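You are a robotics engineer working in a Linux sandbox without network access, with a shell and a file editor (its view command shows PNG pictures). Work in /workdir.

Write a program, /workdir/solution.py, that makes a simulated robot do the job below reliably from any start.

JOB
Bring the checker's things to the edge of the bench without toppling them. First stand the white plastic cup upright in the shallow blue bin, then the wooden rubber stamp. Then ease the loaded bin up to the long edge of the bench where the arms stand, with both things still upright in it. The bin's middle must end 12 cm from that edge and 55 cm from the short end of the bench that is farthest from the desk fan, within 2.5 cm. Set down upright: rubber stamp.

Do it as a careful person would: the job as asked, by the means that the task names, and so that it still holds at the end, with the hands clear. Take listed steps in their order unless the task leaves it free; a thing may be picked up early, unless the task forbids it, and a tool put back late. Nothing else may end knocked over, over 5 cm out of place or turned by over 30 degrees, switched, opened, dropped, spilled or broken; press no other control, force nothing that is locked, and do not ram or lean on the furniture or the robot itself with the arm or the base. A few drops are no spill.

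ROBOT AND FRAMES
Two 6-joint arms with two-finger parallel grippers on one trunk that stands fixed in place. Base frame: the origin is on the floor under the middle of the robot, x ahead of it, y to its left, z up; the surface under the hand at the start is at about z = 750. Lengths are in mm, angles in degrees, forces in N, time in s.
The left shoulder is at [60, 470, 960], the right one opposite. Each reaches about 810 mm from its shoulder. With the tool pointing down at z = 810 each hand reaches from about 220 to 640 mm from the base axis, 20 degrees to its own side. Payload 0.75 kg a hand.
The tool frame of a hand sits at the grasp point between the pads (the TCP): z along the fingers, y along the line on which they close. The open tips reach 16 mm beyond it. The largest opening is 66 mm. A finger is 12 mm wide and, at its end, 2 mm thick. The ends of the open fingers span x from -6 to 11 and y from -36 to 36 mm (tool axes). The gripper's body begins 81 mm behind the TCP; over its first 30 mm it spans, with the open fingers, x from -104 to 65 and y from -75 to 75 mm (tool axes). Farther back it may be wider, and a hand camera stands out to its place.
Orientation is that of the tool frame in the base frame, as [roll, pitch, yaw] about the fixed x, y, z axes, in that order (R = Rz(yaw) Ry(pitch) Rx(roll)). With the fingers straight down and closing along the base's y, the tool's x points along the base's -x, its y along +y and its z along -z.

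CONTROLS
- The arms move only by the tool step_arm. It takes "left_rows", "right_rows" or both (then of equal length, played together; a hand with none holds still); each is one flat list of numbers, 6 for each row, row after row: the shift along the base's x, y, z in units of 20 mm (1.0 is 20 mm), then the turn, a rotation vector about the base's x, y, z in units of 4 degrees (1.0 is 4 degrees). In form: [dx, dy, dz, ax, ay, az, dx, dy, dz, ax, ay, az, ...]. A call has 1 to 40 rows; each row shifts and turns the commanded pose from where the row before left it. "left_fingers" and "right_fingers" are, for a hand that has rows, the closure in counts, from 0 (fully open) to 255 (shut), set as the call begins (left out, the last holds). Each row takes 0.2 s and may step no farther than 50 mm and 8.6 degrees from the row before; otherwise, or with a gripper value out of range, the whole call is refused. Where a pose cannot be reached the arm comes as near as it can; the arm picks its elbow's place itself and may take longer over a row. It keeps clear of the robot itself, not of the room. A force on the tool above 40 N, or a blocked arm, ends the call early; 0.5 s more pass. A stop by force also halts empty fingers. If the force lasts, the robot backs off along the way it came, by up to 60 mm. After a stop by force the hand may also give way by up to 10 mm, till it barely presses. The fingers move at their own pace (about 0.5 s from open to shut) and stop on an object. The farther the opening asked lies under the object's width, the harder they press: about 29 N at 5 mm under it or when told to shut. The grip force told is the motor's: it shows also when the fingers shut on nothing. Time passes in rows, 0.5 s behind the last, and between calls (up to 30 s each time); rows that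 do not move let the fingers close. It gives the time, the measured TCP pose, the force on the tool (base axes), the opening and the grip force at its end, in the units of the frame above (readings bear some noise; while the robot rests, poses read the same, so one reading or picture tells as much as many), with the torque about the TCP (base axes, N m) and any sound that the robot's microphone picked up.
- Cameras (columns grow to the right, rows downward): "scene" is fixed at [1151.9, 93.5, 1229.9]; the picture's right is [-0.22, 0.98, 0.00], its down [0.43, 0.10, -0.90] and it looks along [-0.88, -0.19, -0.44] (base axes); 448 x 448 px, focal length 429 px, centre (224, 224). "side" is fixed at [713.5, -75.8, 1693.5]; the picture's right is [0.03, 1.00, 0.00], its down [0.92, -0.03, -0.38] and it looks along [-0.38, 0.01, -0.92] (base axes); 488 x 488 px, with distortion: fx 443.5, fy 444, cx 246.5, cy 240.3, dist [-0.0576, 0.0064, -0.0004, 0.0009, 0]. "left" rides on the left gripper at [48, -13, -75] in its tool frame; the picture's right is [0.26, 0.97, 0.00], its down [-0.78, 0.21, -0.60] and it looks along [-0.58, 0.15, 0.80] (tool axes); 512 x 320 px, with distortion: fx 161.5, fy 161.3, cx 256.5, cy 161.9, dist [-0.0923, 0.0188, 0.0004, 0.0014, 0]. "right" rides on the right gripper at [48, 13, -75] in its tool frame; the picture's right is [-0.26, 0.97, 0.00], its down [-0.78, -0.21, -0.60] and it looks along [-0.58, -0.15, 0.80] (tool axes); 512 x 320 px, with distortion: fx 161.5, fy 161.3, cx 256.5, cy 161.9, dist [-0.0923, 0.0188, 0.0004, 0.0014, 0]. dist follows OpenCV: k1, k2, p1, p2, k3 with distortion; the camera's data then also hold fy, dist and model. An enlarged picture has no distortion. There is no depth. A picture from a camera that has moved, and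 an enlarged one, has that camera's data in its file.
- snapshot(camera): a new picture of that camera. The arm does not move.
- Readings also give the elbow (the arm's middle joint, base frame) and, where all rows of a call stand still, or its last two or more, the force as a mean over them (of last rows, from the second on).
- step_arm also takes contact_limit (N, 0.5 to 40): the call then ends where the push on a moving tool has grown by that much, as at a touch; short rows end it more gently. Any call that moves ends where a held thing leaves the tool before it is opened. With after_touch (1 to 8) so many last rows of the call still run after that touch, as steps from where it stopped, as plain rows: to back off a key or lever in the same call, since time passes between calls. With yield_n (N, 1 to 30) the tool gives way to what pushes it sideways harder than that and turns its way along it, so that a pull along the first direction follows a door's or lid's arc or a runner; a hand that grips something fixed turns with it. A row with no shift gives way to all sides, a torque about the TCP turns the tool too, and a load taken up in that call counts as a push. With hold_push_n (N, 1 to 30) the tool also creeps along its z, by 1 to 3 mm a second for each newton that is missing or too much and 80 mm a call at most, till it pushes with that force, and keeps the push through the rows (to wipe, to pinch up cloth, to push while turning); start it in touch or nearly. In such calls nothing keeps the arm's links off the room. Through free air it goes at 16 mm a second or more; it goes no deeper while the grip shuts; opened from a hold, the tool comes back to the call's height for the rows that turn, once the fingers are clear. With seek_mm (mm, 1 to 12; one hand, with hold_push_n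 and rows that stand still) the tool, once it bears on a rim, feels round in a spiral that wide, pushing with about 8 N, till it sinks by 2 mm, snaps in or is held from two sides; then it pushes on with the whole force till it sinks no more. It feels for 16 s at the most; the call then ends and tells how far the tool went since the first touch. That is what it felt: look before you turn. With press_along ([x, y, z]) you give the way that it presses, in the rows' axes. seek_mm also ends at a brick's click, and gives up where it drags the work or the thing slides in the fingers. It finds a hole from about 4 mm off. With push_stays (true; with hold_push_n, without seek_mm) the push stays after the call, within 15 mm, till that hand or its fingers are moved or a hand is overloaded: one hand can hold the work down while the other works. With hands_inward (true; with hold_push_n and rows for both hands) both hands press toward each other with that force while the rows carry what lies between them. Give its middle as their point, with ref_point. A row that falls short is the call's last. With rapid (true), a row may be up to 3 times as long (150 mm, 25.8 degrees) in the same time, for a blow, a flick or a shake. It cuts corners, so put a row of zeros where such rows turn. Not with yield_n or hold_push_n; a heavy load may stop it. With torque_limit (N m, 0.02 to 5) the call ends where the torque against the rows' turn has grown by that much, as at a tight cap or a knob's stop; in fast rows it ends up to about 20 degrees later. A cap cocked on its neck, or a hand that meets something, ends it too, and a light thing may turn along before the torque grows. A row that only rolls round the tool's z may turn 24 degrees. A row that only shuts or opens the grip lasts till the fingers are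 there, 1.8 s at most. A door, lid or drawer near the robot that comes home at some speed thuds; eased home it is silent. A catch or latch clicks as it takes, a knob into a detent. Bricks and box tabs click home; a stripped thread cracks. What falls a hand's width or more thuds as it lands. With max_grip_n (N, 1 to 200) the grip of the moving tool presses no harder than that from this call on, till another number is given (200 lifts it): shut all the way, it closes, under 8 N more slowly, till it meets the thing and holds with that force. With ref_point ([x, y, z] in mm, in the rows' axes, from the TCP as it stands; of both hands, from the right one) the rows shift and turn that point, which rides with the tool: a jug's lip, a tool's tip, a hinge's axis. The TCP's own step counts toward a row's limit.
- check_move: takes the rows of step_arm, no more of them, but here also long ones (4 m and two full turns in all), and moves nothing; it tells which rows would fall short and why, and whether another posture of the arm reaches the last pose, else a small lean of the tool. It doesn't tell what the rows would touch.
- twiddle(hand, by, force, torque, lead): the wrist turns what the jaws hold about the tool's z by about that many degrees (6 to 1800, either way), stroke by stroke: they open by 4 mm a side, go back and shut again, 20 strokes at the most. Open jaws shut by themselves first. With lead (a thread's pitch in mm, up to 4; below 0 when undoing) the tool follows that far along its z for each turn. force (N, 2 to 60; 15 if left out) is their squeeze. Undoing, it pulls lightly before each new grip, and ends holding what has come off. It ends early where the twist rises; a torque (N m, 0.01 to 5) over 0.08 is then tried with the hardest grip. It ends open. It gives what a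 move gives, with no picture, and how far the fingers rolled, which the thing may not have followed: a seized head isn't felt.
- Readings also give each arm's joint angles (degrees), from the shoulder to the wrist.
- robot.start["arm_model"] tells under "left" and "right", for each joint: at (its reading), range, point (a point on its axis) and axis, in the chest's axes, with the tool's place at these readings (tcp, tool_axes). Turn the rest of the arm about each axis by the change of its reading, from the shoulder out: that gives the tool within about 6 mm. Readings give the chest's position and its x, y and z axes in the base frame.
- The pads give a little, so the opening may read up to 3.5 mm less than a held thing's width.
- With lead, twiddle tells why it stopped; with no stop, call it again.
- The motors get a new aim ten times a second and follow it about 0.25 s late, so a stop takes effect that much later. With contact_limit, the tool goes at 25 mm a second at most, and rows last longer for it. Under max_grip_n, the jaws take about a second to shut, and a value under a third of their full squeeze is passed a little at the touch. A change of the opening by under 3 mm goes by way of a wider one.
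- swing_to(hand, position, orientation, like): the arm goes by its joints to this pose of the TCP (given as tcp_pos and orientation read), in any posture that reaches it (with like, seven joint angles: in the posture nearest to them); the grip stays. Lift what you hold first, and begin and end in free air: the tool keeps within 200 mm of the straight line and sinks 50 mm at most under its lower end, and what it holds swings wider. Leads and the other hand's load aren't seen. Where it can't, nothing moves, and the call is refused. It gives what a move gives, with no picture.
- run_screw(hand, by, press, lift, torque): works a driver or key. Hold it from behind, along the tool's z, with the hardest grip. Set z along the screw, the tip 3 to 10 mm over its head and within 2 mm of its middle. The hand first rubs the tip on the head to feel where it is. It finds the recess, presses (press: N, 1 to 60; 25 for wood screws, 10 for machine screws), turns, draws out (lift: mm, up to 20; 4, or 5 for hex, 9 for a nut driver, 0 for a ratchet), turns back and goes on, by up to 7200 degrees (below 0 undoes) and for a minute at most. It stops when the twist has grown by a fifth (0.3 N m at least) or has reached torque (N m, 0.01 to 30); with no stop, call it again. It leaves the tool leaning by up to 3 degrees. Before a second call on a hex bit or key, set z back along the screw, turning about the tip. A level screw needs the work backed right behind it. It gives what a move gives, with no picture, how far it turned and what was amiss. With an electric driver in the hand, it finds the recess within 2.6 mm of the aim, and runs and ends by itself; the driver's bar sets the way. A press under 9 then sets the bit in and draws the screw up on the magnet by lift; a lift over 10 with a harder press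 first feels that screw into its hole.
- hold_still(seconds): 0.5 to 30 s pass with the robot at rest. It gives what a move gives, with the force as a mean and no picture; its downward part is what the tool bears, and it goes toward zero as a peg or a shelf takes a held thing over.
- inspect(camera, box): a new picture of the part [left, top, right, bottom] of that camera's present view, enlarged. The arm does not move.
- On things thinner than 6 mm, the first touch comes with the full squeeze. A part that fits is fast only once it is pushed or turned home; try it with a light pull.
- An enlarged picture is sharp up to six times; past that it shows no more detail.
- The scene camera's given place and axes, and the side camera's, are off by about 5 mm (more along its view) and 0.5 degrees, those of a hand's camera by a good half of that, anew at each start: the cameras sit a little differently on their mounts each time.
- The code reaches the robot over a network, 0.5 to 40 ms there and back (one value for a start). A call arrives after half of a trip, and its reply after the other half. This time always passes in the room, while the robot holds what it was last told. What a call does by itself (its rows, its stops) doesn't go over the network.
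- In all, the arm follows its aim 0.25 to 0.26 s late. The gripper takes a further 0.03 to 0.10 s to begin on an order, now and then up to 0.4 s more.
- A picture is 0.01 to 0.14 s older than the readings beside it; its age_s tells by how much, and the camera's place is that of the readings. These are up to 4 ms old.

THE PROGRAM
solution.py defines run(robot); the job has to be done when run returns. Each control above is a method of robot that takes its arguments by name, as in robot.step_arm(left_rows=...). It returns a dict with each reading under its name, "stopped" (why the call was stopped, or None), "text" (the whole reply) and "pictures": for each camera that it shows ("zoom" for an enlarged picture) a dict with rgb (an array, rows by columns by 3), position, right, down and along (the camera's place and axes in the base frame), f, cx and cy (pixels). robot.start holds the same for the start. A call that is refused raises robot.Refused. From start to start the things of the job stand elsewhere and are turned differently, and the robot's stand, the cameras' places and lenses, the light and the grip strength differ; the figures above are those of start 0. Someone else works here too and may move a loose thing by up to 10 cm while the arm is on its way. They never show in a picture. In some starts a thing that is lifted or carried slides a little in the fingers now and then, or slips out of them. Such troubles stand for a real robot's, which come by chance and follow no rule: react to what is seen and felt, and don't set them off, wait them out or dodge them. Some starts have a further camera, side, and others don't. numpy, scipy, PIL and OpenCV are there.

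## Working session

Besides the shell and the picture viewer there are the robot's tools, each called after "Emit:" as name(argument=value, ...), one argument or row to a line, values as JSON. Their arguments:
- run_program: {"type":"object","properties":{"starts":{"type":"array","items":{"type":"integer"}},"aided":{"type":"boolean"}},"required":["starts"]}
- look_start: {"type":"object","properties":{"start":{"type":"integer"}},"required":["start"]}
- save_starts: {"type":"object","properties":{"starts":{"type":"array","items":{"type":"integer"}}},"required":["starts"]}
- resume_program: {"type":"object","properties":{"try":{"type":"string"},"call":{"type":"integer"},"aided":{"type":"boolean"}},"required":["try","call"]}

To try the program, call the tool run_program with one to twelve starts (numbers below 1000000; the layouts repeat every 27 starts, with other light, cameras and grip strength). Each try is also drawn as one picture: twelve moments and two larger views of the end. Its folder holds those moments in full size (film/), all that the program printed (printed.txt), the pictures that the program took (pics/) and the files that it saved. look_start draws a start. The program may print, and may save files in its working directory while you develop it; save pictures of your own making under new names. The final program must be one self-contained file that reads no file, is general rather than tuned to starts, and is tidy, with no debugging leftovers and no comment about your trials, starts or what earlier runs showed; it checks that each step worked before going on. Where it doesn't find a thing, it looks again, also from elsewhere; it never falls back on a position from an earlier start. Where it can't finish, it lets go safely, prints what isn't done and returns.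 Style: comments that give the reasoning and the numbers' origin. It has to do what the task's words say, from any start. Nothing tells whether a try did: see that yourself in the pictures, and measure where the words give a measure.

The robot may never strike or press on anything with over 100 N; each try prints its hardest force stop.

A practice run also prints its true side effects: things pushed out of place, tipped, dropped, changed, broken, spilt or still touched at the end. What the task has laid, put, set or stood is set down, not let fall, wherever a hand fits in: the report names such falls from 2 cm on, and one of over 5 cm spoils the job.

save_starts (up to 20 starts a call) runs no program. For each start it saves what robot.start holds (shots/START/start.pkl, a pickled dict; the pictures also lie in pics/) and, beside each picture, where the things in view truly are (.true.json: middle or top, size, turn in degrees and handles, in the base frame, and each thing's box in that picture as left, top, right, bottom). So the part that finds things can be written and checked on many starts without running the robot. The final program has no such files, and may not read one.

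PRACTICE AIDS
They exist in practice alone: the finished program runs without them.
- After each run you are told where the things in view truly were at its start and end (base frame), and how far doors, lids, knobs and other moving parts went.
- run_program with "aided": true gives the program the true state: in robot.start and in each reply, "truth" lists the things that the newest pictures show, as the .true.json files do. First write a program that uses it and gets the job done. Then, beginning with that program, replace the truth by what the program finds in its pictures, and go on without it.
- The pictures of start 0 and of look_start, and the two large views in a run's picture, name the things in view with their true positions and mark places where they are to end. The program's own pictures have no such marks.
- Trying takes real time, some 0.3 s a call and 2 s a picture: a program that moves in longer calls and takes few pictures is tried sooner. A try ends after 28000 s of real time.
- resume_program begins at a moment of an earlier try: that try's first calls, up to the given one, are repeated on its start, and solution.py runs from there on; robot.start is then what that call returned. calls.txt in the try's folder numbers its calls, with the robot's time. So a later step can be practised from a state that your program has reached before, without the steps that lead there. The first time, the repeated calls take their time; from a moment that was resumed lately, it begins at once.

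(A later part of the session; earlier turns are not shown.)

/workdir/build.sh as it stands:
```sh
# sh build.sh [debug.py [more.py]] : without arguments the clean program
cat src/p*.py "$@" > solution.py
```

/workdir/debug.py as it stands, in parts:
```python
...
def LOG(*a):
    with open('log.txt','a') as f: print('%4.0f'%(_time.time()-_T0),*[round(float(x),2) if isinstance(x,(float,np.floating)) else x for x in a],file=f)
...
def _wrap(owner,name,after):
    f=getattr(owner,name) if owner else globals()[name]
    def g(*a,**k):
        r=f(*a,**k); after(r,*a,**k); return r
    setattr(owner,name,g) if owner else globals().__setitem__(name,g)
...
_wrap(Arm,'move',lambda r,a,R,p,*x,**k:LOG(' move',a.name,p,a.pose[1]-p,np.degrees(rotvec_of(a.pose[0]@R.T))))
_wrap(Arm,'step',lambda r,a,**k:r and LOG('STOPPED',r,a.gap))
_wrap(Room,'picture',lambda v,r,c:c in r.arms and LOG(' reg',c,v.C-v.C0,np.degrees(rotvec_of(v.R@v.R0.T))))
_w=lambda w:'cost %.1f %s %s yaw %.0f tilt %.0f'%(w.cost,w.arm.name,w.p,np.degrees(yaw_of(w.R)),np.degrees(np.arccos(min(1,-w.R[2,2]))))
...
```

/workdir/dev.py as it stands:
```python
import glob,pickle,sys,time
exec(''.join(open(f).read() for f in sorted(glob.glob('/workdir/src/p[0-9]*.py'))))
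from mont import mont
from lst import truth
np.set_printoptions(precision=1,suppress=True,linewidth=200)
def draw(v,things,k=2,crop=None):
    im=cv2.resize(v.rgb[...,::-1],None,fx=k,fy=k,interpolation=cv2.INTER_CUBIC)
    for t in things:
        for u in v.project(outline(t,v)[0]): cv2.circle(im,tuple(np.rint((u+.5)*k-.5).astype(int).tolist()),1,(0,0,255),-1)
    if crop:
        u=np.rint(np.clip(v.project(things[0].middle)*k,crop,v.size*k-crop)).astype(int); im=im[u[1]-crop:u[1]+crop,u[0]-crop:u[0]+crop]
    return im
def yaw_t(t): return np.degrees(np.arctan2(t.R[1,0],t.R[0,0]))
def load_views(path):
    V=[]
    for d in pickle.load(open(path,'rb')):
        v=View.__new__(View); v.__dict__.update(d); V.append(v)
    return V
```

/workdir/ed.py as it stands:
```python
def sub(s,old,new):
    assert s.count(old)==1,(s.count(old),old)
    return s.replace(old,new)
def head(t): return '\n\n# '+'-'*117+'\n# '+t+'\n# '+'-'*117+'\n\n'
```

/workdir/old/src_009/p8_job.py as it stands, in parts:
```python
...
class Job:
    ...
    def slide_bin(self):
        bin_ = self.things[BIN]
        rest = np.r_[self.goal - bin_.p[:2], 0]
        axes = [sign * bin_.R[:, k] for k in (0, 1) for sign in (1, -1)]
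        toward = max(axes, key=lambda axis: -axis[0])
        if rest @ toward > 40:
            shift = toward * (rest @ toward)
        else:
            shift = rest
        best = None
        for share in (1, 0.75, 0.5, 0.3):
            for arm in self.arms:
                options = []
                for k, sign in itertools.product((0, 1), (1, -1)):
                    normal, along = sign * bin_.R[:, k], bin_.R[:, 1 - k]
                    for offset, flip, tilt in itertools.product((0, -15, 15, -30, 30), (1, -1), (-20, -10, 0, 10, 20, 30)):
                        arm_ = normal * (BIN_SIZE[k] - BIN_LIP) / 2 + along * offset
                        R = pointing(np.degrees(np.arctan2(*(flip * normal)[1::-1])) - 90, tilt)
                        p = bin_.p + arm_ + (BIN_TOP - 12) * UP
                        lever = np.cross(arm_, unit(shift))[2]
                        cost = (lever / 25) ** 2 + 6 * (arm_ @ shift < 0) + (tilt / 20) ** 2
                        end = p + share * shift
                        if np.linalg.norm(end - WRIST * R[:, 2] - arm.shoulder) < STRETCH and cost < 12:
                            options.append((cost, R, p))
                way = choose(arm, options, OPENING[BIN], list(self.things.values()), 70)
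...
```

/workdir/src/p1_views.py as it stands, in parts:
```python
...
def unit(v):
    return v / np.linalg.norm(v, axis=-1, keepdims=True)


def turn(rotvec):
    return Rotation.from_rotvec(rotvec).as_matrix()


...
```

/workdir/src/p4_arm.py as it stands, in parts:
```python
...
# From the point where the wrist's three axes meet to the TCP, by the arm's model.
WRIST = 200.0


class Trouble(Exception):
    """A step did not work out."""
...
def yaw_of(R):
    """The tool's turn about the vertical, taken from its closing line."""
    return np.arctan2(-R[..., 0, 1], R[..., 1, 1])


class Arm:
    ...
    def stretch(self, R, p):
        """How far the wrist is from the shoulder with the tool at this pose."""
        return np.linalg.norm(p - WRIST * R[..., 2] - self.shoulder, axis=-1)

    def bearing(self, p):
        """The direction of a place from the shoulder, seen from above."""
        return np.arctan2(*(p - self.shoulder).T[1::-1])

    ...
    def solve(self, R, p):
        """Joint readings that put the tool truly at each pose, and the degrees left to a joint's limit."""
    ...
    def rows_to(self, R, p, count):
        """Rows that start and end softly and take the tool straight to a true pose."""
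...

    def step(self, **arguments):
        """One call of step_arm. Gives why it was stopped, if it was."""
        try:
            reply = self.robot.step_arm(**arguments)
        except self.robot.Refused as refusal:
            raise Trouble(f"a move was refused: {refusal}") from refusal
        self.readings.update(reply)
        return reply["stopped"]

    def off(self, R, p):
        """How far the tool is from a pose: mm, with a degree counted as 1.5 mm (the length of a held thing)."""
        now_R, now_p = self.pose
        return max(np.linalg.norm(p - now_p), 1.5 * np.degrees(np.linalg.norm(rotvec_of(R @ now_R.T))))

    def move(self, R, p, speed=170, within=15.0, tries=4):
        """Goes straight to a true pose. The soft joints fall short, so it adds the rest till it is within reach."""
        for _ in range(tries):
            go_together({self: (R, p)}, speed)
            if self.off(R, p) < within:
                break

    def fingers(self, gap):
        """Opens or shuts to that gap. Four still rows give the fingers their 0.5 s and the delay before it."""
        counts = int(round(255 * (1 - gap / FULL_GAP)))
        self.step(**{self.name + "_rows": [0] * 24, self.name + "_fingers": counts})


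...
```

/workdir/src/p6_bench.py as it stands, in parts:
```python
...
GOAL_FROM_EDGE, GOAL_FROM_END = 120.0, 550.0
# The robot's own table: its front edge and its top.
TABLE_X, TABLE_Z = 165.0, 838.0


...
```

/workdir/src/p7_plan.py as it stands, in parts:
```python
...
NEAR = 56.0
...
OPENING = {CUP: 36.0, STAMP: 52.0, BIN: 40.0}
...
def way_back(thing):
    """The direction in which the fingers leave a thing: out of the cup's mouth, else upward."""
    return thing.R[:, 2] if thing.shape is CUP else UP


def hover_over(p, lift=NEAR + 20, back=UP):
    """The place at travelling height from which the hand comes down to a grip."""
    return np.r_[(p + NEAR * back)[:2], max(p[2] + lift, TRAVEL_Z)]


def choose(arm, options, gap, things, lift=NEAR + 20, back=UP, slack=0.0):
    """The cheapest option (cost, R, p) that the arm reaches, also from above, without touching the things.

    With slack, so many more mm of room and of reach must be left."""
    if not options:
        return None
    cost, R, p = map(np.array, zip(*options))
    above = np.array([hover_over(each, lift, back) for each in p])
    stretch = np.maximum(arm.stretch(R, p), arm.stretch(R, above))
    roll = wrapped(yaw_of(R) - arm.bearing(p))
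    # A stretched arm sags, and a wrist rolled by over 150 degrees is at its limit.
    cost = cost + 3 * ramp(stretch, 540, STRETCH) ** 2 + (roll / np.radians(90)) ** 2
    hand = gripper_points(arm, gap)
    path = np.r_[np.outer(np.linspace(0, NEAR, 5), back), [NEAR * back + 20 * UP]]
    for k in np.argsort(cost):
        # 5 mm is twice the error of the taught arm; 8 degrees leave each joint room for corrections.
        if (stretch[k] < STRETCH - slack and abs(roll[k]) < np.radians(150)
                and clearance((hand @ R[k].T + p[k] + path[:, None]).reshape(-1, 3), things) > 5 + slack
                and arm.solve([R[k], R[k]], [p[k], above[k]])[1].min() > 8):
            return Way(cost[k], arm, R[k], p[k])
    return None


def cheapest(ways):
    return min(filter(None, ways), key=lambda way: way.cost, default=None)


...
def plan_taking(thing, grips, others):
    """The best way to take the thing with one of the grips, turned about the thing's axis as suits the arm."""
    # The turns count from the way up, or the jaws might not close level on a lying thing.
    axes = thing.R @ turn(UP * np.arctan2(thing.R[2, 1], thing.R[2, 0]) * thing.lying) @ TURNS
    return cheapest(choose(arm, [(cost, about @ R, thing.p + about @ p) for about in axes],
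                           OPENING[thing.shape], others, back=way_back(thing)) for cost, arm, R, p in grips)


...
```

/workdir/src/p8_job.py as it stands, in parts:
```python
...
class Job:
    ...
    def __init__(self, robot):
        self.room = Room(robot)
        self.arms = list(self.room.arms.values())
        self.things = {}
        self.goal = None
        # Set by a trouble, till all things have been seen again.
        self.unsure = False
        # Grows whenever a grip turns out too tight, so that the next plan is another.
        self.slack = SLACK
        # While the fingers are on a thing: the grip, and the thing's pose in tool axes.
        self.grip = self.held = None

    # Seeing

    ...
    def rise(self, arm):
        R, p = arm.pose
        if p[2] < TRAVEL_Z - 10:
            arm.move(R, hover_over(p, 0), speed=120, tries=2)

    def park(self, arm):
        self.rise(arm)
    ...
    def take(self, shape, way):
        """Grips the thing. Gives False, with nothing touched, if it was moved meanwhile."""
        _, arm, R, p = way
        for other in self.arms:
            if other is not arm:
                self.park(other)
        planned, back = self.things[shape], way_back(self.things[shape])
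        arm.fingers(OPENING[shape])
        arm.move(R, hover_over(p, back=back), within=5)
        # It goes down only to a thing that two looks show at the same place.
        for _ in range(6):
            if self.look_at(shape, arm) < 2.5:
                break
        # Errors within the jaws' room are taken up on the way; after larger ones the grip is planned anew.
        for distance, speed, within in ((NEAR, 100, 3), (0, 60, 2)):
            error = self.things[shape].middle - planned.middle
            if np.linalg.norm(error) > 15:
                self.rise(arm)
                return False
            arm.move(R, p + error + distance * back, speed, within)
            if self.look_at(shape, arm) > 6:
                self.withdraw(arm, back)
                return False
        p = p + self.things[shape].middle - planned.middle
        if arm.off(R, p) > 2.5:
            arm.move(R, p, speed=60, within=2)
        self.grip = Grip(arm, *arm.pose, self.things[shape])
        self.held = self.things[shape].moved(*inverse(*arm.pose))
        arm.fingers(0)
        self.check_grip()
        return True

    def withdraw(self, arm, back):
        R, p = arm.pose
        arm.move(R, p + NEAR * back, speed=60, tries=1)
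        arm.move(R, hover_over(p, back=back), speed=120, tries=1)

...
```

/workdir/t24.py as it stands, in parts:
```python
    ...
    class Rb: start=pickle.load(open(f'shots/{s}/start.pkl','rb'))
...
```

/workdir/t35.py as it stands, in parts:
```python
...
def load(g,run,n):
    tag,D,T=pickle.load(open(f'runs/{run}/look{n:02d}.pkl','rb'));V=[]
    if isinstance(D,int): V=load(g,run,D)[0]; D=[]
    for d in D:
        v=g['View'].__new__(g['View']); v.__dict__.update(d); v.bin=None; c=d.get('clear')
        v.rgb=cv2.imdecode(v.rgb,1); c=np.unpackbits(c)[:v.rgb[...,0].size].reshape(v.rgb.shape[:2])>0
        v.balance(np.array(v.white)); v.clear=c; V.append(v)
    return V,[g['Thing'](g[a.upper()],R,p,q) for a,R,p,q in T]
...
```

Emit:
run_program(
  starts=[103,106],
)

```text
start 103: the program ran to its end; ended at 87 s after 73 calls; force stops 0; side effects: none; picture: runs/023_start103/film.png
truly, at the start (base frame, mm): reject cup middle [410.0, -389.0, 800.0], turned 54.0 degrees; shallow blue bin top [586.0, -159.0, 754.0], turned 180.0 degrees; rubber stamp middle [365.0, 352.0, 788.0], turned -91.0 degrees; shallow bin middle [586.0, -159.0, 789.0], turned 180.0 degrees; bare bench strip top [320.0, -100.0, 750.0], turned 90.0 degrees; nozzle cap middle [585.0, -365.0, 838.0], turned 65.0 degrees; fresh glue bottle middle [585.0, -365.0, 798.0], turned 65.0 degrees; nozzle cap middle [650.0, -420.0, 838.0], turned 115.0 degrees; dial middle [505.0, 250.0, 798.0], turned to 0.0 degrees (shut 0.0, open 355.0); clockwork timer middle [505.0, 250.0, 767.0], turned -110.0 degrees; fresh glue bottle middle [650.0, -420.0, 798.0], turned 115.0 degrees; tyre bag middle [743.0, -312.0, 775.0]; flask lid middle [843.0, -195.0, 947.0],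 turned 90.0 degrees; vacuum flask middle [843.0, -195.0, 850.0], turned 90.0 degrees; batch card middle [520.0, 390.0, 751.0], turned 94.0 degrees; bench scale middle [615.0, -590.0, 759.0], turned -90.0 degrees
truly, at the end (base frame, mm): reject cup middle [410.0, -389.0, 800.0], turned 54.0 degrees; shallow blue bin top [586.0, -159.0, 754.0], turned 180.0 degrees; rubber stamp middle [365.0, 352.0, 788.0], turned -91.0 degrees; shallow bin middle [586.0, -159.0, 789.0], turned 180.0 degrees; bare bench strip top [320.0, -100.0, 750.0], turned 90.0 degrees; bench scale tare button middle [529.0, -645.0, 769.0], slid to -0.0 (shut 0.0, open 2.0); ink pad middle [545.0, 535.0, 758.0], turned 90.0 degrees; nozzle cap middle [585.0, -365.0, 838.0], turned 65.0 degrees; batch card middle [520.0, 390.0, 751.0], turned 94.0 degrees; nozzle cap middle [650.0, -420.0, 838.0], turned 115.0 degrees; bench scale middle [615.0, -590.0, 759.0], turned -90.0 degrees; desk fan vanes middle [611.0, -877.0, 1015.0], turned to 0.0 degrees (shut 0.0, open 180.0); fresh glue bottle middle [585.0, -365.0, 798.0], turned 65.0 degrees
truly, parts that move: dial turns from 0 (shut) to 355 (open) degrees: 0 at the start, 0 to 0 on the way, 0 at the end; bench scale tare button slides from 0 (shut) to 2 (open) mm: -0 at the start, -0 to -0 on the way, -0 at the end; desk fan vanes turns from 0 (shut) to 180 (open) degrees: 0 at the start, 0 to 0 on the way, 0 at the end
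2] [ 218.5 -154.7  816.8] right hand would fall short: row 1, 2, 3, 4 (row 1: the arm would meet the robot's body; short by 3.0 mm and 0.0 degrees
t: 49.5
left_tcp_pos: [305.9, 600.2, 1081.8]
left_orientation: [-179.6, 0.3, -179.7]
left_wrist_force: [-1.6, -1.5, 0.3]
left_torque: [-0.03, 0.07, 0.03]
left_finger_gap: 65.9
left_finger_force: 0.0
left_joint angles: [-28.2, -15.3, 0.0, 102.1, 0.4, 93.1, -27.9]
left_elbow: [40.3, 459.3, 1262.9]
right_tcp_pos: [221.8, -152.1, 817.3]
right_orientation: [-179.1, 1.4, -89.2]
right_wrist_force: [5.8, 9.7, -5.7]
right_torque: [-0.21, 0.23, -0.06]
right_finger_gap: 65.9
right_finger_force: 0.1
right_joint angles: [63.1, 16.3, 0.0, 119.3, -0.3, 42.8, -27.5]
right_elbow: [122.2, -343.6, 1231.9]
right hand out of reach, approached as far as the arm can: row 1 (row 1: the arm would meet the robot's body; short by 3.0 mm and 0.0 degrees)
right joints allow a turn about the tool's z of: [0.0, 0.0]
chest position: [0.1, -0.1, 960.0]
chest axes: [[1.0, 0.0, 0.0], [0.0, 1.0, 0.0], [0.0, 0.0, 1.0]]
left 290 [294.7, 150.8, 815.8] [-179.4, 1.5, 89.7] [291.1 154.4 815.6] every row is in reach
left 250 [252.2, 151.7, 815.1] [-179.0, 1.5, 90.2] [248.5 155.2 814.9] every row is in reach
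left 230 [235.4, 152.1, 816.9] [-179.1, 1.7, 89.8] [231.8 155.6 816.8] every row is in reach
left 215 [221.3, 150.9, 817.4] [-179.1, 1.5, 89.7] [217.8 154.5 817.5] every row is in reach
left 200 [221.1, 151.0, 817.7] [-179.2, 1.5, 89.7] [217.9 154.6 817.9] left hand would fall short: row 1, 2, 3 (row 1: the arm would meet the robot's body; short by 3.0 mm and 0.0 degrees; no
t: 80.4
left_tcp_pos: [221.1, 151.0, 817.7]
left_orientation: [-179.2, 1.5, 89.7]
left_wrist_force: [5.6, -8.5, -5.3]
left_torque: [0.2, 0.23, 0.02]
left_finger_gap: 65.6
left_finger_force: 0.0
left_joint angles: [62.4, 16.6, 0.0, 118.6, 2.0, 43.9, -29.4]
left_elbow: [123.0, 342.6, 1231.3]
left hand out of reach, approached as far as the arm can: row 1 (row 1: the arm would meet the robot's body; short by 3.0 mm and 0.0 degrees)
right_tcp_pos: [316.9, -561.1, 1072.2]
right_orientation: [-177.9, 2.7, -179.1]
right_wrist_force: [-3.2, 2.0, -0.8]
right_torque: [-0.03, -0.04, -0.03]
right_finger_gap: 66.0
right_finger_force: 0.0
right_joint angles: [-18.7, -18.4, 0.0, 106.9, -1.1, 88.4, -19.7]
right_elbow: [23.4, -456.0, 1263.9]
left joints allow a turn about the tool's z of: [0.0, 0.0]
chest position: [0.1, -0.1, 960.0]
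chest axes: [[1.0, 0.0, 0.0], [0.0, 1.0, 0.0], [0.0, 0.0, 1.0]]

start 106: the program ran to its end; ended at 83 s after 71 calls; force stops 0; side effects: none; picture: runs/023_start106/film.png
truly, at the start (base frame, mm): reject cup middle [298.0, -228.0, 800.0], turned -127.0 degrees; shallow blue bin top [532.0, -27.0, 754.0], turned 180.0 degrees; rubber stamp middle [347.0, 258.0, 788.0], turned -142.0 degrees; shallow bin middle [532.0, -27.0, 789.0], turned 180.0 degrees; bare bench strip top [320.0, -150.0, 750.0], turned 90.0 degrees; dial middle [505.0, 200.0, 798.0], turned to 0.0 degrees (shut 0.0, open 355.0); clockwork timer middle [505.0, 200.0, 767.0], turned -110.0 degrees; batch card middle [520.0, 340.0, 751.0], turned 94.0 degrees; nozzle cap middle [585.0, -415.0, 838.0], turned 65.0 degrees
truly, at the end (base frame, mm): reject cup middle [378.0, -224.0, 800.0], turned -124.0 degrees; shallow blue bin top [532.0, -27.0, 754.0], turned 180.0 degrees; rubber stamp middle [347.0, 258.0, 788.0], turned -142.0 degrees; shallow bin middle [532.0, -27.0, 789.0], turned 180.0 degrees; bare bench strip top [320.0, -150.0, 750.0], turned 90.0 degrees; nozzle cap middle [585.0, -415.0, 838.0], turned 65.0 degrees; ink pad middle [545.0, 485.0, 758.0], turned 90.0 degrees; nozzle cap middle [650.0, -470.0, 838.0], turned 115.0 degrees; fresh glue bottle middle [585.0, -415.0, 798.0], turned 65.0 degrees; batch card middle [520.0, 340.0, 751.0], turned 94.0 degrees; bench scale middle [615.0, -640.0, 759.0], turned -90.0 degrees
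truly, parts that move: dial turns from 0 (shut) to 355 (open) degrees: 0 at the start, 0 to 0 on the way, 0 at the end
et the robot's body; short by 4.0 mm and 0.0 degrees
t: 47.1
left_tcp_pos: [305.0, 601.7, 1081.4]
left_orientation: [-179.8, 0.9, -179.6]
left_wrist_force: [-1.8, -2.1, -0.2]
left_torque: [0.01, 0.05, 0.02]
left_finger_gap: 66.0
left_finger_force: 0.1
left_joint angles: [-28.6, -15.7, 0.0, 102.6, 0.6, 92.4, -28.3]
left_elbow: [38.1, 459.4, 1264.3]
right_tcp_pos: [224.7, -159.6, 819.4]
right_orientation: [179.9, -1.7, -88.5]
right_wrist_force: [8.9, 8.8, -4.8]
right_torque: [-0.24, 0.24, -0.07]
right_finger_gap: 65.2
right_finger_force: 0.0
right_joint angles: [62.5, 16.8, 0.0, 118.0, -1.0, 46.9, -28.4]
right_elbow: [126.1, -343.1, 1230.6]
right hand out of reach, approached as far as the arm can: row 2 (row 2: the arm would meet the robot's body; short by 5.0 mm and 0.0 degrees)
right joints allow a turn about the tool's z of: [0.0, 0.0]
chest position: [0.1, 0.1, 960.0]
chest axes: [[1.0, 0.0, 0.0], [0.0, 1.0, 0.0], [0.0, 0.0, 1.0]]
left 290 [287.0, 152.7, 817.9] [179.2, 1.7, 95.3] [289.7 155.4 815.9] every row is in reach
left 250 [246.6, 153.2, 816.6] [179.5, 1.2, 95.5] [249.8 156.  814.7] every row is in reach
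left 230 [227.2, 152.5, 818.4] [179.4, 1.6, 95.0] [230.9 155.5 816.6] every row is in reach
left 215 [221.9, 152.3, 818.7] [179.4, 1.7, 95.2] [225.5 155.1 816.6] left hand would fall short: row 3 (row 3: the arm would meet the robot's body; short by 6.0 mm and 0.0 degrees; no clear
left 200 [221.4, 152.2, 818.9] [179.4, 1.7, 95.2] [225.2 155.4 816.9] left hand would fall short: row 1, 2, 3, 4 (row 1: the arm would meet the robot's body; short by 4.0 mm and 0.0 degrees;
t: 76.6
left_tcp_pos: [221.4, 152.2, 818.9]
left_orientation: [179.4, 1.7, 95.2]
left_wrist_force: [6.4, -9.9, -6.3]
left_torque: [0.26, 0.11, -0.02]
left_finger_gap: 66.0
left_finger_force: 0.1
left_joint angles: [63.0, 15.9, 0.0, 119.5, 0.1, 42.9, -22.0]
left_elbow: [124.2, 345.7, 1230.0]
left hand out of reach, approached as far as the arm can: row 1 (row 1: the arm would meet the robot's body; short by 3.0 mm and 0.0 degrees)
right_tcp_pos: [307.0, -560.3, 1077.6]
right_orientation: [-179.0, -0.6, -178.6]
right_wrist_force: [-1.9, 2.3, 0.9]
right_torque: [-0.04, 0.06, -0.02]
right_finger_gap: 65.8
right_finger_force: 0.0
right_joint angles: [-19.2, -18.0, 0.0, 105.4, -1.1, 92.9, -20.7]
right_elbow: [27.6, -456.8, 1264.6]
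left joints allow a turn about the tool's z of: [150.0, 0.0]
chest position: [0.1, 0.1, 960.0]
chest axes: [[1.0, 0.0, 0.0], [0.0, 1.0, 0.0], [0.0, 0.0, 1.0]]
```

```bash
cd /workdir && grep -n -B12 -A10 STOPPED runs/019_start109/log.txt; grep -l STOPPED runs/*/log.txt; cat t24.py
```

```text
121- 320  reg right [0. 0. 0.] [-0.  0. -0.]
122- 321 look 31 hand stamp [ 526.6 -143.4  775.7] tilt 4.2 yaw 73.9 q 0.82;
123- 321   held [ 4.7  0.  40.5] [ -0.5  -0.1 -57.3] gap 24.0 slid 2.32 low 773.52
124- 324  move right [ 529.8 -141.7  793.6] [-0.8 -0.2  2.8] [ 0.5 -0.   0.1]
125- 324  reg right [0. 0. 0.] [-0. -0.  0.]
126- 326 look 32 hand stamp [ 525.5 -144.7  755.9] tilt 1.5 yaw 75.3 q 0.83;
127- 326   held [ 5.   0.3 40.5] [ -2.8  -0.1 -57.2] gap 24.0 slid 1.54 low 754.93
128- 329  move right [ 528.1 -143.8  845. ] [ -4.1  -2.9 -27.6] [-1.6  2.3  0.1]
129- 331  move right [ 528.1 -143.8  900. ] [5.2 2.7 0.6] [0.  0.1 0. ]
130- 331  reg right [-0.9 -0.2  0.3] [ 0.  -0.1 -0.1]
131- 333 look 33 ok stamp [ 524.1 -147.7  754. ] tilt 0.0 yaw 75.7 q 0.77;
132- 333 slide cost 0.4 right [ 468.6 -168.3  816. ] yaw 90 tilt 0 [-205.6   -1.4   -0. ]
133: 335 STOPPED stopped in row 2 (right hand): the force on the tool passed its limit at 40 N (the readings are from after the stop); the commanded pose is now the measured one 40.0
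134- 338  move right [ 468.6 -168.3  900. ] [ 0.2  0.7 -0.3] [ 0.  -0.   0.6]
135- 338  reg right [-0.3  0.1  0.1] [-0.1 -0.1  0. ]
136- 340 look 34 ok bin [ 567.3 -166.3  750. ] tilt 0.0 yaw 0.0 q 0.73;
137- 344  move right [ 469.3 -167.   872. ] [-1.3 -0.1 -1.4] [-0.3  0.3 -0.1]
138- 345  reg right [-0.4  0.3  0.2] [-0.1 -0.1  0. ]
139- 346 look 35 ok bin [ 567.2 -167.7  750. ] tilt 0.0 yaw -0.1 q 0.72;
140- 349  move right [ 469.2 -168.4  816. ] [1.  0.6 0.4] [ 0.3 -0.2  0.2]
141- 349  reg right [0. 0. 0.] [-0.  0.  0.]
142- 351 look 36 ok bin [ 567.2 -167.7  750. ] tilt 0.0 yaw -0.1 q 0.73;
143- 353 take True 12.9 21.4
runs/011_start46/log.txt
runs/015_start35/log.txt
runs/016_start70/log.txt
runs/018_start19/log.txt
runs/019_start109/log.txt
from dev import *
import os
rng=np.random.default_rng(int(sys.argv[1])); MOVE=float(sys.argv[2])
def d(w): return '%s %.1f t%d y%d'%(w.arm.name[0],w.cost,round(np.degrees(np.arccos(min(1,-w.R[2,2])))),np.degrees(yaw_of(w.R)))
for s in eval(os.environ.get("L","range(27)")):
    T=truth(s); b=T['bare bench strip']; sx,sy=b.get('centre',b.get('top'))[:2]; goal=np.array([sx-10,sy+230.])
    class Rb: start=pickle.load(open(f'shots/{s}/start.pkl','rb'))
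    arms=list(Room(Rb).arms.values())
    mk=lambda sh,n: sh.resting((0,0,0),np.radians(T[n]['yaw']),np.array(T[n]['centre'][:2]),750)
    th={BIN:mk(BIN,'shallow bin'),CUP:mk(CUP,'reject cup'),STAMP:mk(STAMP,'rubber stamp')}
    out=[];t=time.time()
    if MOVE:
        sh=[CUP,STAMP,BIN][s%3] if len(sys.argv)<4 else globals()[sys.argv[3]]
        while 1:
            a=rng.uniform(0,7); m=th[sh].moved(np.eye(3),MOVE*np.array([np.cos(a),np.sin(a),0]))
            U=dict(th);U[sh]=m
            if m.p[0]>sx-90 and not any(over_bin(U[BIN],U[k].p,45) for k in(CUP,STAMP)): break
        th[sh]=m; out.append('%s %s'%(sh.name,m.p[:2].round()))
    try:
        for sh in(CUP,STAMP):
            for k in range(4):
                ot=[x for k_,x in th.items() if k_ is not sh]
                ib=spots_in_bin(arms,sh,th); on=grips_toward(arms,sh,ib,ot)
                if not on:
                    w,sf=plan_slide(arms,th[BIN],th[BIN].p[:2]-[60,0],list(th.values())); out.append('pull:'+d(w)+' %d'%np.linalg.norm(sf)); b0=th[BIN]
                    th={k_:x.moved(np.eye(3),sf) if over_bin(b0,x.middle) else x for k_,x in th.items()}; continue
                w,rel=plan_transfer(arms,th[sh],on,ot,goal[0])
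                held=th[sh].moved(w.R.T,-w.R.T@w.p); R=held.R.T; R=turn(-yaw_of(R)*UP)@R; p=-R@held.p
                put=plan_setting(w.arm,sh,R,p,rel or ib,ot,SLACK)
                th[sh]=held.moved(put.R,put.p); out.append(sh.name[0]+':'+d(w)+(' d%d'%held.placed(62*UP)[2] if sh is STAMP else '')+' >y%d %s'%(np.degrees(yaw_of(put.R)),(th[sh].p-th[BIN].p)[:2].round())+(' RELAY %s'%th[sh].p[:2].round() if rel else ''))
                if not rel: break
        for k in range(5):
            if np.linalg.norm(th[BIN].p[:2]-goal)<7: break
            w,sf=plan_slide(arms,th[BIN],goal,list(th.values())); out.append('b:'+d(w)+' %d'%np.linalg.norm(sf))
            th={k_:x.moved(np.eye(3),sf) for k_,x in th.items()}
    except Trouble as e: out.append('!!! '+str(e))
    print(s,*out,round(time.time()-t),sep=' | ')
```

```bash
cd /workdir && for r in 011_start46 015_start35 016_start70 018_start19; do echo == $r; grep -B3 -A3 STOPPED runs/$r/log.txt | cut -c1-230; done
```

```text
== 011_start46
 259 look 27 hand stamp [338.4  50.3 760.5] tilt 2.4 yaw 15.3 q 0.84;
 259   held [25.1 -0.2 65.1] [-16.9   0.4 -54.8] gap 28.0 low 759.29
 262  move right [338.3  51.4 939.6] [1.6 6.8 0.1] [ 0.3 -0.   0.3]
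 264 STOPPED stopped in row 6 (right hand): the held thing left the tool; the commanded pose is now the measured one 0.2
 264 TROUBLE a move was stopped: stopped in row 6 (right hand): the held thing left the tool; the commanded pose is now the measured one
 268  move right [397.3  15.4 988.8] [-0.1 -0.4 -5.2] [-0.5  0.3  0.1]
 269  move right [ 397.3   15.4 1024.8] [ 0.  -0.6  8.4] [ 0.5 -0.3 -0.3]
== 015_start35
 184 look 14 hand cup [ 633.8 -193.8  762.4] tilt 1.3 yaw -30.1 q 0.88;
 184   held [ 37.7 -32.4  67.8] [-27.2  -2.4 -50.3] gap 4.4 slid 10.14 low 762.01
 184 TROUBLE the cup does not come down
 187 STOPPED stopped in row 2 (right hand): the force on the tool passed its limit at 40 N (the readings are from after the stop); the commanded pose is now the measured one 4.4
 187 TROUBLE a move was stopped: stopped in row 2 (right hand): the force on the tool passed its limit at 40 N (the readings are from after the stop); the commanded pose is now the measured one
 190  move right [ 610.8 -167.2  895.1] [ -3.6  -0.  -21.9] [-0.7  2.  -0.1]
 192  move right [ 610.8 -167.2  915.1] [ 2.1  1.4 -0.3] [-0.1  0.1  0.2]
== 016_start70
 196   held [24.1  0.1 29.3] [-30.3  -0.  -48.6] gap 23.3 slid 0.5 low 868.91
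 196 lift True
 199  move right [332.6 148.1 847.4] [-32.4 -68.5  25. ] [ 7.  -3.  -0.2]
 201 STOPPED stopped in row 8 (right hand): the force on the tool passed its limit at 40 N (the readings are from after the stop); the commanded pose is now the measured one 50.8
 201 TROUBLE a move was stopped: stopped in row 8 (right hand): the force on the tool passed its limit at 40 N (the readings are from after the stop); the commanded pose is now the measured one
 206  move right [331.7 142.7 958.1] [-1.2 -2.4  8.6] [ 1.  -0.4  0.2]
 206  move right [331.7 142.7 978.1] [ -3.1  -6.2 -11.7] [-0.   0.2 -0. ]
== 018_start19
 329  move right [ 513.6 -120.3  920. ] [  0.6   1.4 -16. ] [-1.1  1.3  0.3]
 330 DROPPED toppled stamp
 330 TROUBLE toppled on purpose
 331 STOPPED stopped in row 4 (right hand): the force on the tool passed its limit at 40 N (the readings are from after the stop); the commanded pose is now the measured one 52.0
 331 TROUBLE a move was stopped: stopped in row 4 (right hand): the force on the tool passed its limit at 40 N (the readings are from after the stop); the commanded pose is now the measured one
 334  reg left [-0.2  0.1  0.1] [-0.1  0.1  0.1]
 335  reg right [0.1 0.3 0.2] [0.1 0.2 0.1]
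```

```bash
cd /workdir && cp -r src old/src_ctx6 && cat > e1.py <<'EOF'
from ed import *
f='src/p4_arm.py'; s=open(f).read()
s=sub(s,'''WRIST = 200.0
''','''WRIST = 200.0
# The robot's own table: its front edge and its top.
TABLE_X, TABLE_Z = 165.0, 838.0
''')
s=sub(s,'''    def bearing(self, p):
''','''    def eased(self, R, p):
        """The tool leaned about the TCP till the elbow is bent by 40 degrees (a stretch of 570 mm).

        The joints' friction reads as a force on the tool, and the straighter the arm, the greater a one."""
        return turn(unit(np.cross(self.shoulder - p, R[:, 2])) * max(self.stretch(R, p) - 570, 0) / WRIST) @ R

    def bearing(self, p):
''')
s=sub(s,'''    def step(self, **arguments):
''','''    def held_back(self, R, above, p):
        """Whether the robot would stop the way down from above to the pose, as too near to its own body."""
        # Beyond 100 mm from its table, neither fingers nor wrist are in question.
        if min(p[0], (p - WRIST * R[:, 2])[0]) > TABLE_X + 100:
            return False
        # The command may have to lead the tool by 4 mm, down and toward the robot.
        rows = np.r_[self.rows_to(R, above, 4).ravel(), (p - above - [4, 0, 4]) / 20, 0, 0, 0]
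        return "robot's body" in self.robot.check_move(**{self.name + "_rows": rows.tolist()})["text"]

    def step(self, **arguments):
''')
s=sub(s,'''        self.step(**{self.name + "_rows": [0] * 24, self.name + "_fingers": counts})
''','''        # A stop by force halts the fingers too, but also takes the strain off the arm, so it is worth repeating.
        for _ in range(3):
            stopped = self.step(**{self.name + "_rows": [0] * 24, self.name + "_fingers": counts})
            if not stopped:
                return
        raise Trouble(f"the fingers were stopped: {stopped}")
''')
open(f,'w').write(s)
f='src/p6_bench.py'; s=open(f).read()
s=sub(s,'''# The robot's own table: its front edge and its top.
TABLE_X, TABLE_Z = 165.0, 838.0
''','')
open(f,'w').write(s)
f='src/p7_plan.py'; s=open(f).read()
s=sub(s,'''                and arm.solve([R[k], R[k]], [p[k], above[k]])[1].min() > 8):
''','''                and arm.solve([R[k], R[k]], [p[k], above[k]])[1].min() > 8
                and not arm.held_back(R[k], above[k], p[k])):
''')
s=sub(s,'''    return cheapest(choose(arm, [(cost, about @ R, thing.p + about @ p) for about in axes],
                           OPENING[thing.shape], others, back=way_back(thing)) for cost, arm, R, p in grips)
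''','''    best = None
    for cost, arm, R, p in sorted(grips, key=lambda grip: grip.cost):
        # The taking only adds to a grip's cost, so dearer grips than the best way need not be tried.
        if best is None or cost < best.cost:
            options = [(cost, about @ R, thing.p + about @ p) for about in axes]
            best = cheapest([best, choose(arm, options, OPENING[thing.shape], others, back=way_back(thing))])
    return best
''')
open(f,'w').write(s)
f='src/p8_job.py'; s=open(f).read()
s=sub(s,'''            arm.move(R, hover_over(p, 0), speed=120, tries=2)
''','''            above = hover_over(p, 0)
            arm.move(arm.eased(R, above), above, speed=120, tries=2)
''')
s=sub(s,'''            arm.move(R, p, speed=60, within=2)
        self.grip''','''            arm.move(R, p, speed=60, within=2)
        # 8 mm is a third of the deepest grip's reserve; a hand that is farther off would hold by its tips alone.
        if arm.off(R, p) > 8:
            self.withdraw(arm, back)
            raise Trouble(f"the hand does not get down to the {shape.name}")
        self.grip''')
s=sub(s,'''        R, p = arm.pose
        arm.move(R, p + NEAR * back, speed=60, tries=1)
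        arm.move(R, hover_over(p, back=back), speed=120, tries=1)
''','''        R, p = arm.pose
        above = hover_over(p, back=back)
        arm.move(R, p + NEAR * back, speed=60, tries=1)
        arm.move(arm.eased(R, above), above, speed=120, tries=1)
''')
s=sub(s,'''        self.grip = self.held = None
        arm.fingers(OPENING[shape])
''','''        arm.fingers(OPENING[shape])
        self.grip = self.held = None
''')
open(f,'w').write(s)
s=open('debug.py').read()
s=sub(s,'''_wrap(Arm,'step',lambda r,a,**k:r and LOG('STOPPED',r,a.gap))
''','''_wrap(Arm,'step',lambda r,a,**k:(r and LOG('STOPPED',r,a.gap),print(a.name,round(a.stretch(*a.pose)),*a.readings[a.name+'_wrist_force'],file=open('force.txt','a'))))
_wrap(Arm,'held_back',lambda r,a,R,ab,p:r and LOG('held back',a.name,p,np.degrees(yaw_of(R)),np.degrees(np.arccos(min(1,-R[2,2])))))
''')
open('debug.py','w').write(s)
s=open('t24.py').read()
s=sub(s,'''    class Rb: start=pickle.load(open(f'shots/{s}/start.pkl','rb'))
''','''    class Rb:
        start=pickle.load(open(f'shots/{s}/start.pkl','rb')); n=0
        def check_move(**k): Rb.n+=1; return {'text':''}
''')
s=sub(s,"print(s,*out,round(time.time()-t)","print(s,*out,Rb.n,round(time.time()-t)")
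open('t24.py','w').write(s)
EOF
python3 e1.py && sh build.sh && head -20 dev.py && python3 t24.py 0 0
```

```text
import glob,pickle,sys,time
exec(''.join(open(f).read() for f in sorted(glob.glob('/workdir/src/p[0-9]*.py'))))
from mont import mont
from lst import truth
np.set_printoptions(precision=1,suppress=True,linewidth=200)
def draw(v,things,k=2,crop=None):
    im=cv2.resize(v.rgb[...,::-1],None,fx=k,fy=k,interpolation=cv2.INTER_CUBIC)
    for t in things:
        for u in v.project(outline(t,v)[0]): cv2.circle(im,tuple(np.rint((u+.5)*k-.5).astype(int).tolist()),1,(0,0,255),-1)
    if crop:
        u=np.rint(np.clip(v.project(things[0].middle)*k,crop,v.size*k-crop)).astype(int); im=im[u[1]-crop:u[1]+crop,u[0]-crop:u[0]+crop]
    return im
def yaw_t(t): return np.degrees(np.arctan2(t.R[1,0],t.R[0,0]))
def load_views(path):
    V=[]
    for d in pickle.load(open(path,'rb')):
        v=View.__new__(View); v.__dict__.update(d); V.append(v)
    return V
0 | c:r 4.2 t20 y27 >y59 [-20. -88.] | s:l 2.5 t20 y-38 d-20 >y-15 [-40.  66.] | b:r 1.9 t20 y89 195 | b:l 0.3 t0 y0 142 | 0 | 3
1 | c:r 0.9 t11 y7 >y59 [ 20. -88.] | s:l 7.7 t10 y-44 d-20 >y-60 [-227.  171.] RELAY [340.   0.] | s:r 0.5 t10 y59 d-20 >y29 [-40.  22.] | b:r 0.4 t0 y89 207 | b:l 1.9 t20 y0 250 | 5 | 2
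2 | c:r 3.9 t20 y18 >y59 [ 40. -88.] | s:l 6.7 t30 y-39 d-9 >y-45 [-20.  66.] | b:r 0.6 t10 y90 184 | b:l 0.3 t0 y0 196 | 1 | 3
3 | c:r 2.4 t11 y56 >y59 [  0. -88.] | s:l 8.5 t0 y-44 d-21 >y-59 [-238.  193.] RELAY [340.  50.] | s:r 1.5 t20 y59 d-20 >y14 [-40.  22.] | b:r 0.4 t0 y90 217 | b:l 0.9 t10 y0 223 | 5 | 3
4 | c:r 8.9 t30 y26 >y45 [ 40. -88.] | s:l 11.8 t10 y-23 d-20 >y-59 [-227.   82.] RELAY [390.   0.] | s:r 4.1 t20 y59 d-20 >y15 [-40. -44.] | b:r 2.3 t20 y90 206 | b:l 0.5 t0 y0 212 | 1 | 3
5 | c:r 3.9 t11 y38 >y29 [-40. -88.] | s:r 5.4 t40 y60 d-19 >y29 [20. 44.] | b:r 1.0 t10 y89 293 | b:r 4.3 t20 y0 153 | b:l 0.3 t0 y0 51 | 6 | 2
6 | c:r 2.4 t20 y55 >y59 [-20. -88.] | s:l 1.2 t20 y-50 d-20 >y-15 [-40.  66.] | b:l 1.5 t20 y-89 174 | b:l 0.3 t0 y0 171 | 2 | 3
7 | c:r 3.8 t11 y25 >y59 [-20. -88.] | s:r 3.1 t20 y54 d-20 >y14 [-40.  44.] | b:r 0.6 t10 y89 273 | b:l 0.5 t0 y0 195 | 1 | 2
8 | c:r 6.5 t30 y61 >y45 [ 40. -88.] | s:l 10.0 t0 y-37 d-20 >y-59 [-271.  158.] RELAY [340.  50.] | s:r 3.0 t20 y60 d-20 >y14 [-40. -22.] | b:r 1.5 t20 y89 251 | b:l 0.4 t0 y0 237 | 5 | 3
9 | c:r 14.5 t30 y31 >y59 [ 40. -88.] | s:r 10.7 t30 y59 d-9 >y29 [-20. -22.] | b:r 2.4 t20 y89 239 | b:l 0.3 t0 y0 180 | 0 | 2
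10 | c:r 1.9 t11 y60 >y59 [-20. -88.] | s:l 1.5 t20 y-46 d-20 >y-75 [-20.  88.] | b:r 0.6 t10 y90 148 | b:l 0.3 t0 y0 211 | 1 | 3
11 | c:r 3.9 t20 y23 >y59 [ 40. -88.] | s:r 1.9 t20 y54 d-20 >y15 [-40.   0.] | b:r 0.6 t10 y90 186 | b:l 0.3 t0 y0 148 | 0 | 3
12 | c:r 5.0 t20 y44 >y45 [-20. -88.] | s:r 6.2 t40 y48 d-19 >y45 [20. 44.] | b:r 1.1 t10 y89 273 | b:l 1.7 t20 y0 245 | 2 | 2
13 | c:r 3.6 t20 y38 >y75 [-20. -88.] | s:l 1.1 t20 y-15 d-20 >y-15 [-40.  66.] | b:l 1.5 t20 y-89 244 | b:l 0.3 t0 y0 147 | 0 | 2
14 | c:r 3.7 t30 y32 >y59 [-20. -88.] | s:l 1.2 t20 y-17 d-20 >y-15 [-40.  66.] | b:l 1.5 t20 y-89 246 | b:l 0.3 t0 y0 198 | 1 | 2
15 | c:r 4.8 t20 y26 >y59 [ 40. -88.] | s:r 3.5 t20 y58 d-20 >y14 [-40.   0.] | b:r 0.9 t10 y89 243 | b:l 0.4 t0 y0 188 | 1 | 3
16 | c:r 0.3 t4 y22 >y29 [-20. -88.] | s:r 3.6 t30 y60 d-19 >y45 [ 0. 88.] | b:r 0.3 t0 y89 149 | b:l 0.7 t10 y0 264 | 1 | 2
17 | c:r 4.3 t11 y36 >y75 [-20. -88.] | s:l 3.0 t20 y-34 d-20 >y-14 [-40.  66.] | b:r 1.4 t20 y89 188 | b:l 0.3 t0 y0 207 | 0 | 3
18 | c:r 3.0 t11 y28 >y75 [-20. -88.] | s:l 2.0 t20 y-47 d-20 >y-14 [-40.  66.] | b:r 1.3 t20 y89 175 | b:l 0.3 t0 y0 200 | 0 | 3
19 | c:r 0.7 t11 y50 >y45 [ 20. -88.] | s:l 7.6 t10 y-32 d-20 >y-59 [-210.  155.] RELAY [340.   0.] | s:r 0.4 t10 y60 d-20 >y29 [-40.  22.] | b:r 0.3 t0 y90 189 | b:l 1.3 t10 y0 235 | 5 | 3
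20 | c:r 7.7 t30 y18 >y45 [ 40. -88.] | s:l 10.5 t0 y-33 d-20 >y-60 [-285.  161.] RELAY [340.  50.] | s:r 3.5 t20 y59 d-20 >y15 [-40. -44.] | b:r 1.9 t20 y90 265 | b:l 0.4 t0 y0 191 | 6 | 3
21 | c:r 3.8 t20 y38 >y75 [-20. -88.] | s:l 1.4 t20 y-89 d-20 >y-15 [-40.  66.] | b:l 1.7 t20 y-89 248 | b:l 0.3 t0 y0 103 | 1 | 2
22 | c:r 2.2 t11 y23 >y59 [  0. -88.] | s:l 8.5 t0 y-15 d-21 >y-59 [-296.  209.] RELAY [290.  50.] | s:r 1.5 t20 y60 d-20 >y14 [-40.  22.] | b:r 0.4 t0 y89 276 | b:l 0.8 t10 y0 289 | 12 | 2
23 | c:r 1.4 t11 y25 >y59 [ 20. -88.] | s:l 8.1 t0 y-43 d-21 >y-59 [-236.  217.] RELAY [340.  50.] | s:r 1.0 t20 y60 d-20 >y14 [-40.  22.] | b:r 0.4 t0 y89 216 | b:l 1.8 t20 y0 297 | 4 | 2
24 | c:r 6.6 t20 y56 >y75 [-20. -88.] | s:l 2.8 t20 y-45 d-20 >y-15 [-40.  66.] | b:r 3.0 t20 y90 211 | b:l 0.3 t0 y0 181 | 1 | 3
25 | c:r 2.9 t11 y52 >y75 [-20. -88.] | s:l 2.2 t20 y-36 d-20 >y-14 [-40.  66.] | b:r 1.2 t10 y89 222 | b:l 0.4 t0 y0 106 | 1 | 3
26 | c:r 0.4 t4 y48 >y29 [-40. -88.] | s:r 2.1 t20 y55 d-20 >y29 [-20.  44.] | b:r 0.4 t0 y89 192 | b:l 2.3 t20 y0 310 | 0 | 2
```

```bash
cd /workdir && sh build.sh debug.py
```

```text
(no output)
```

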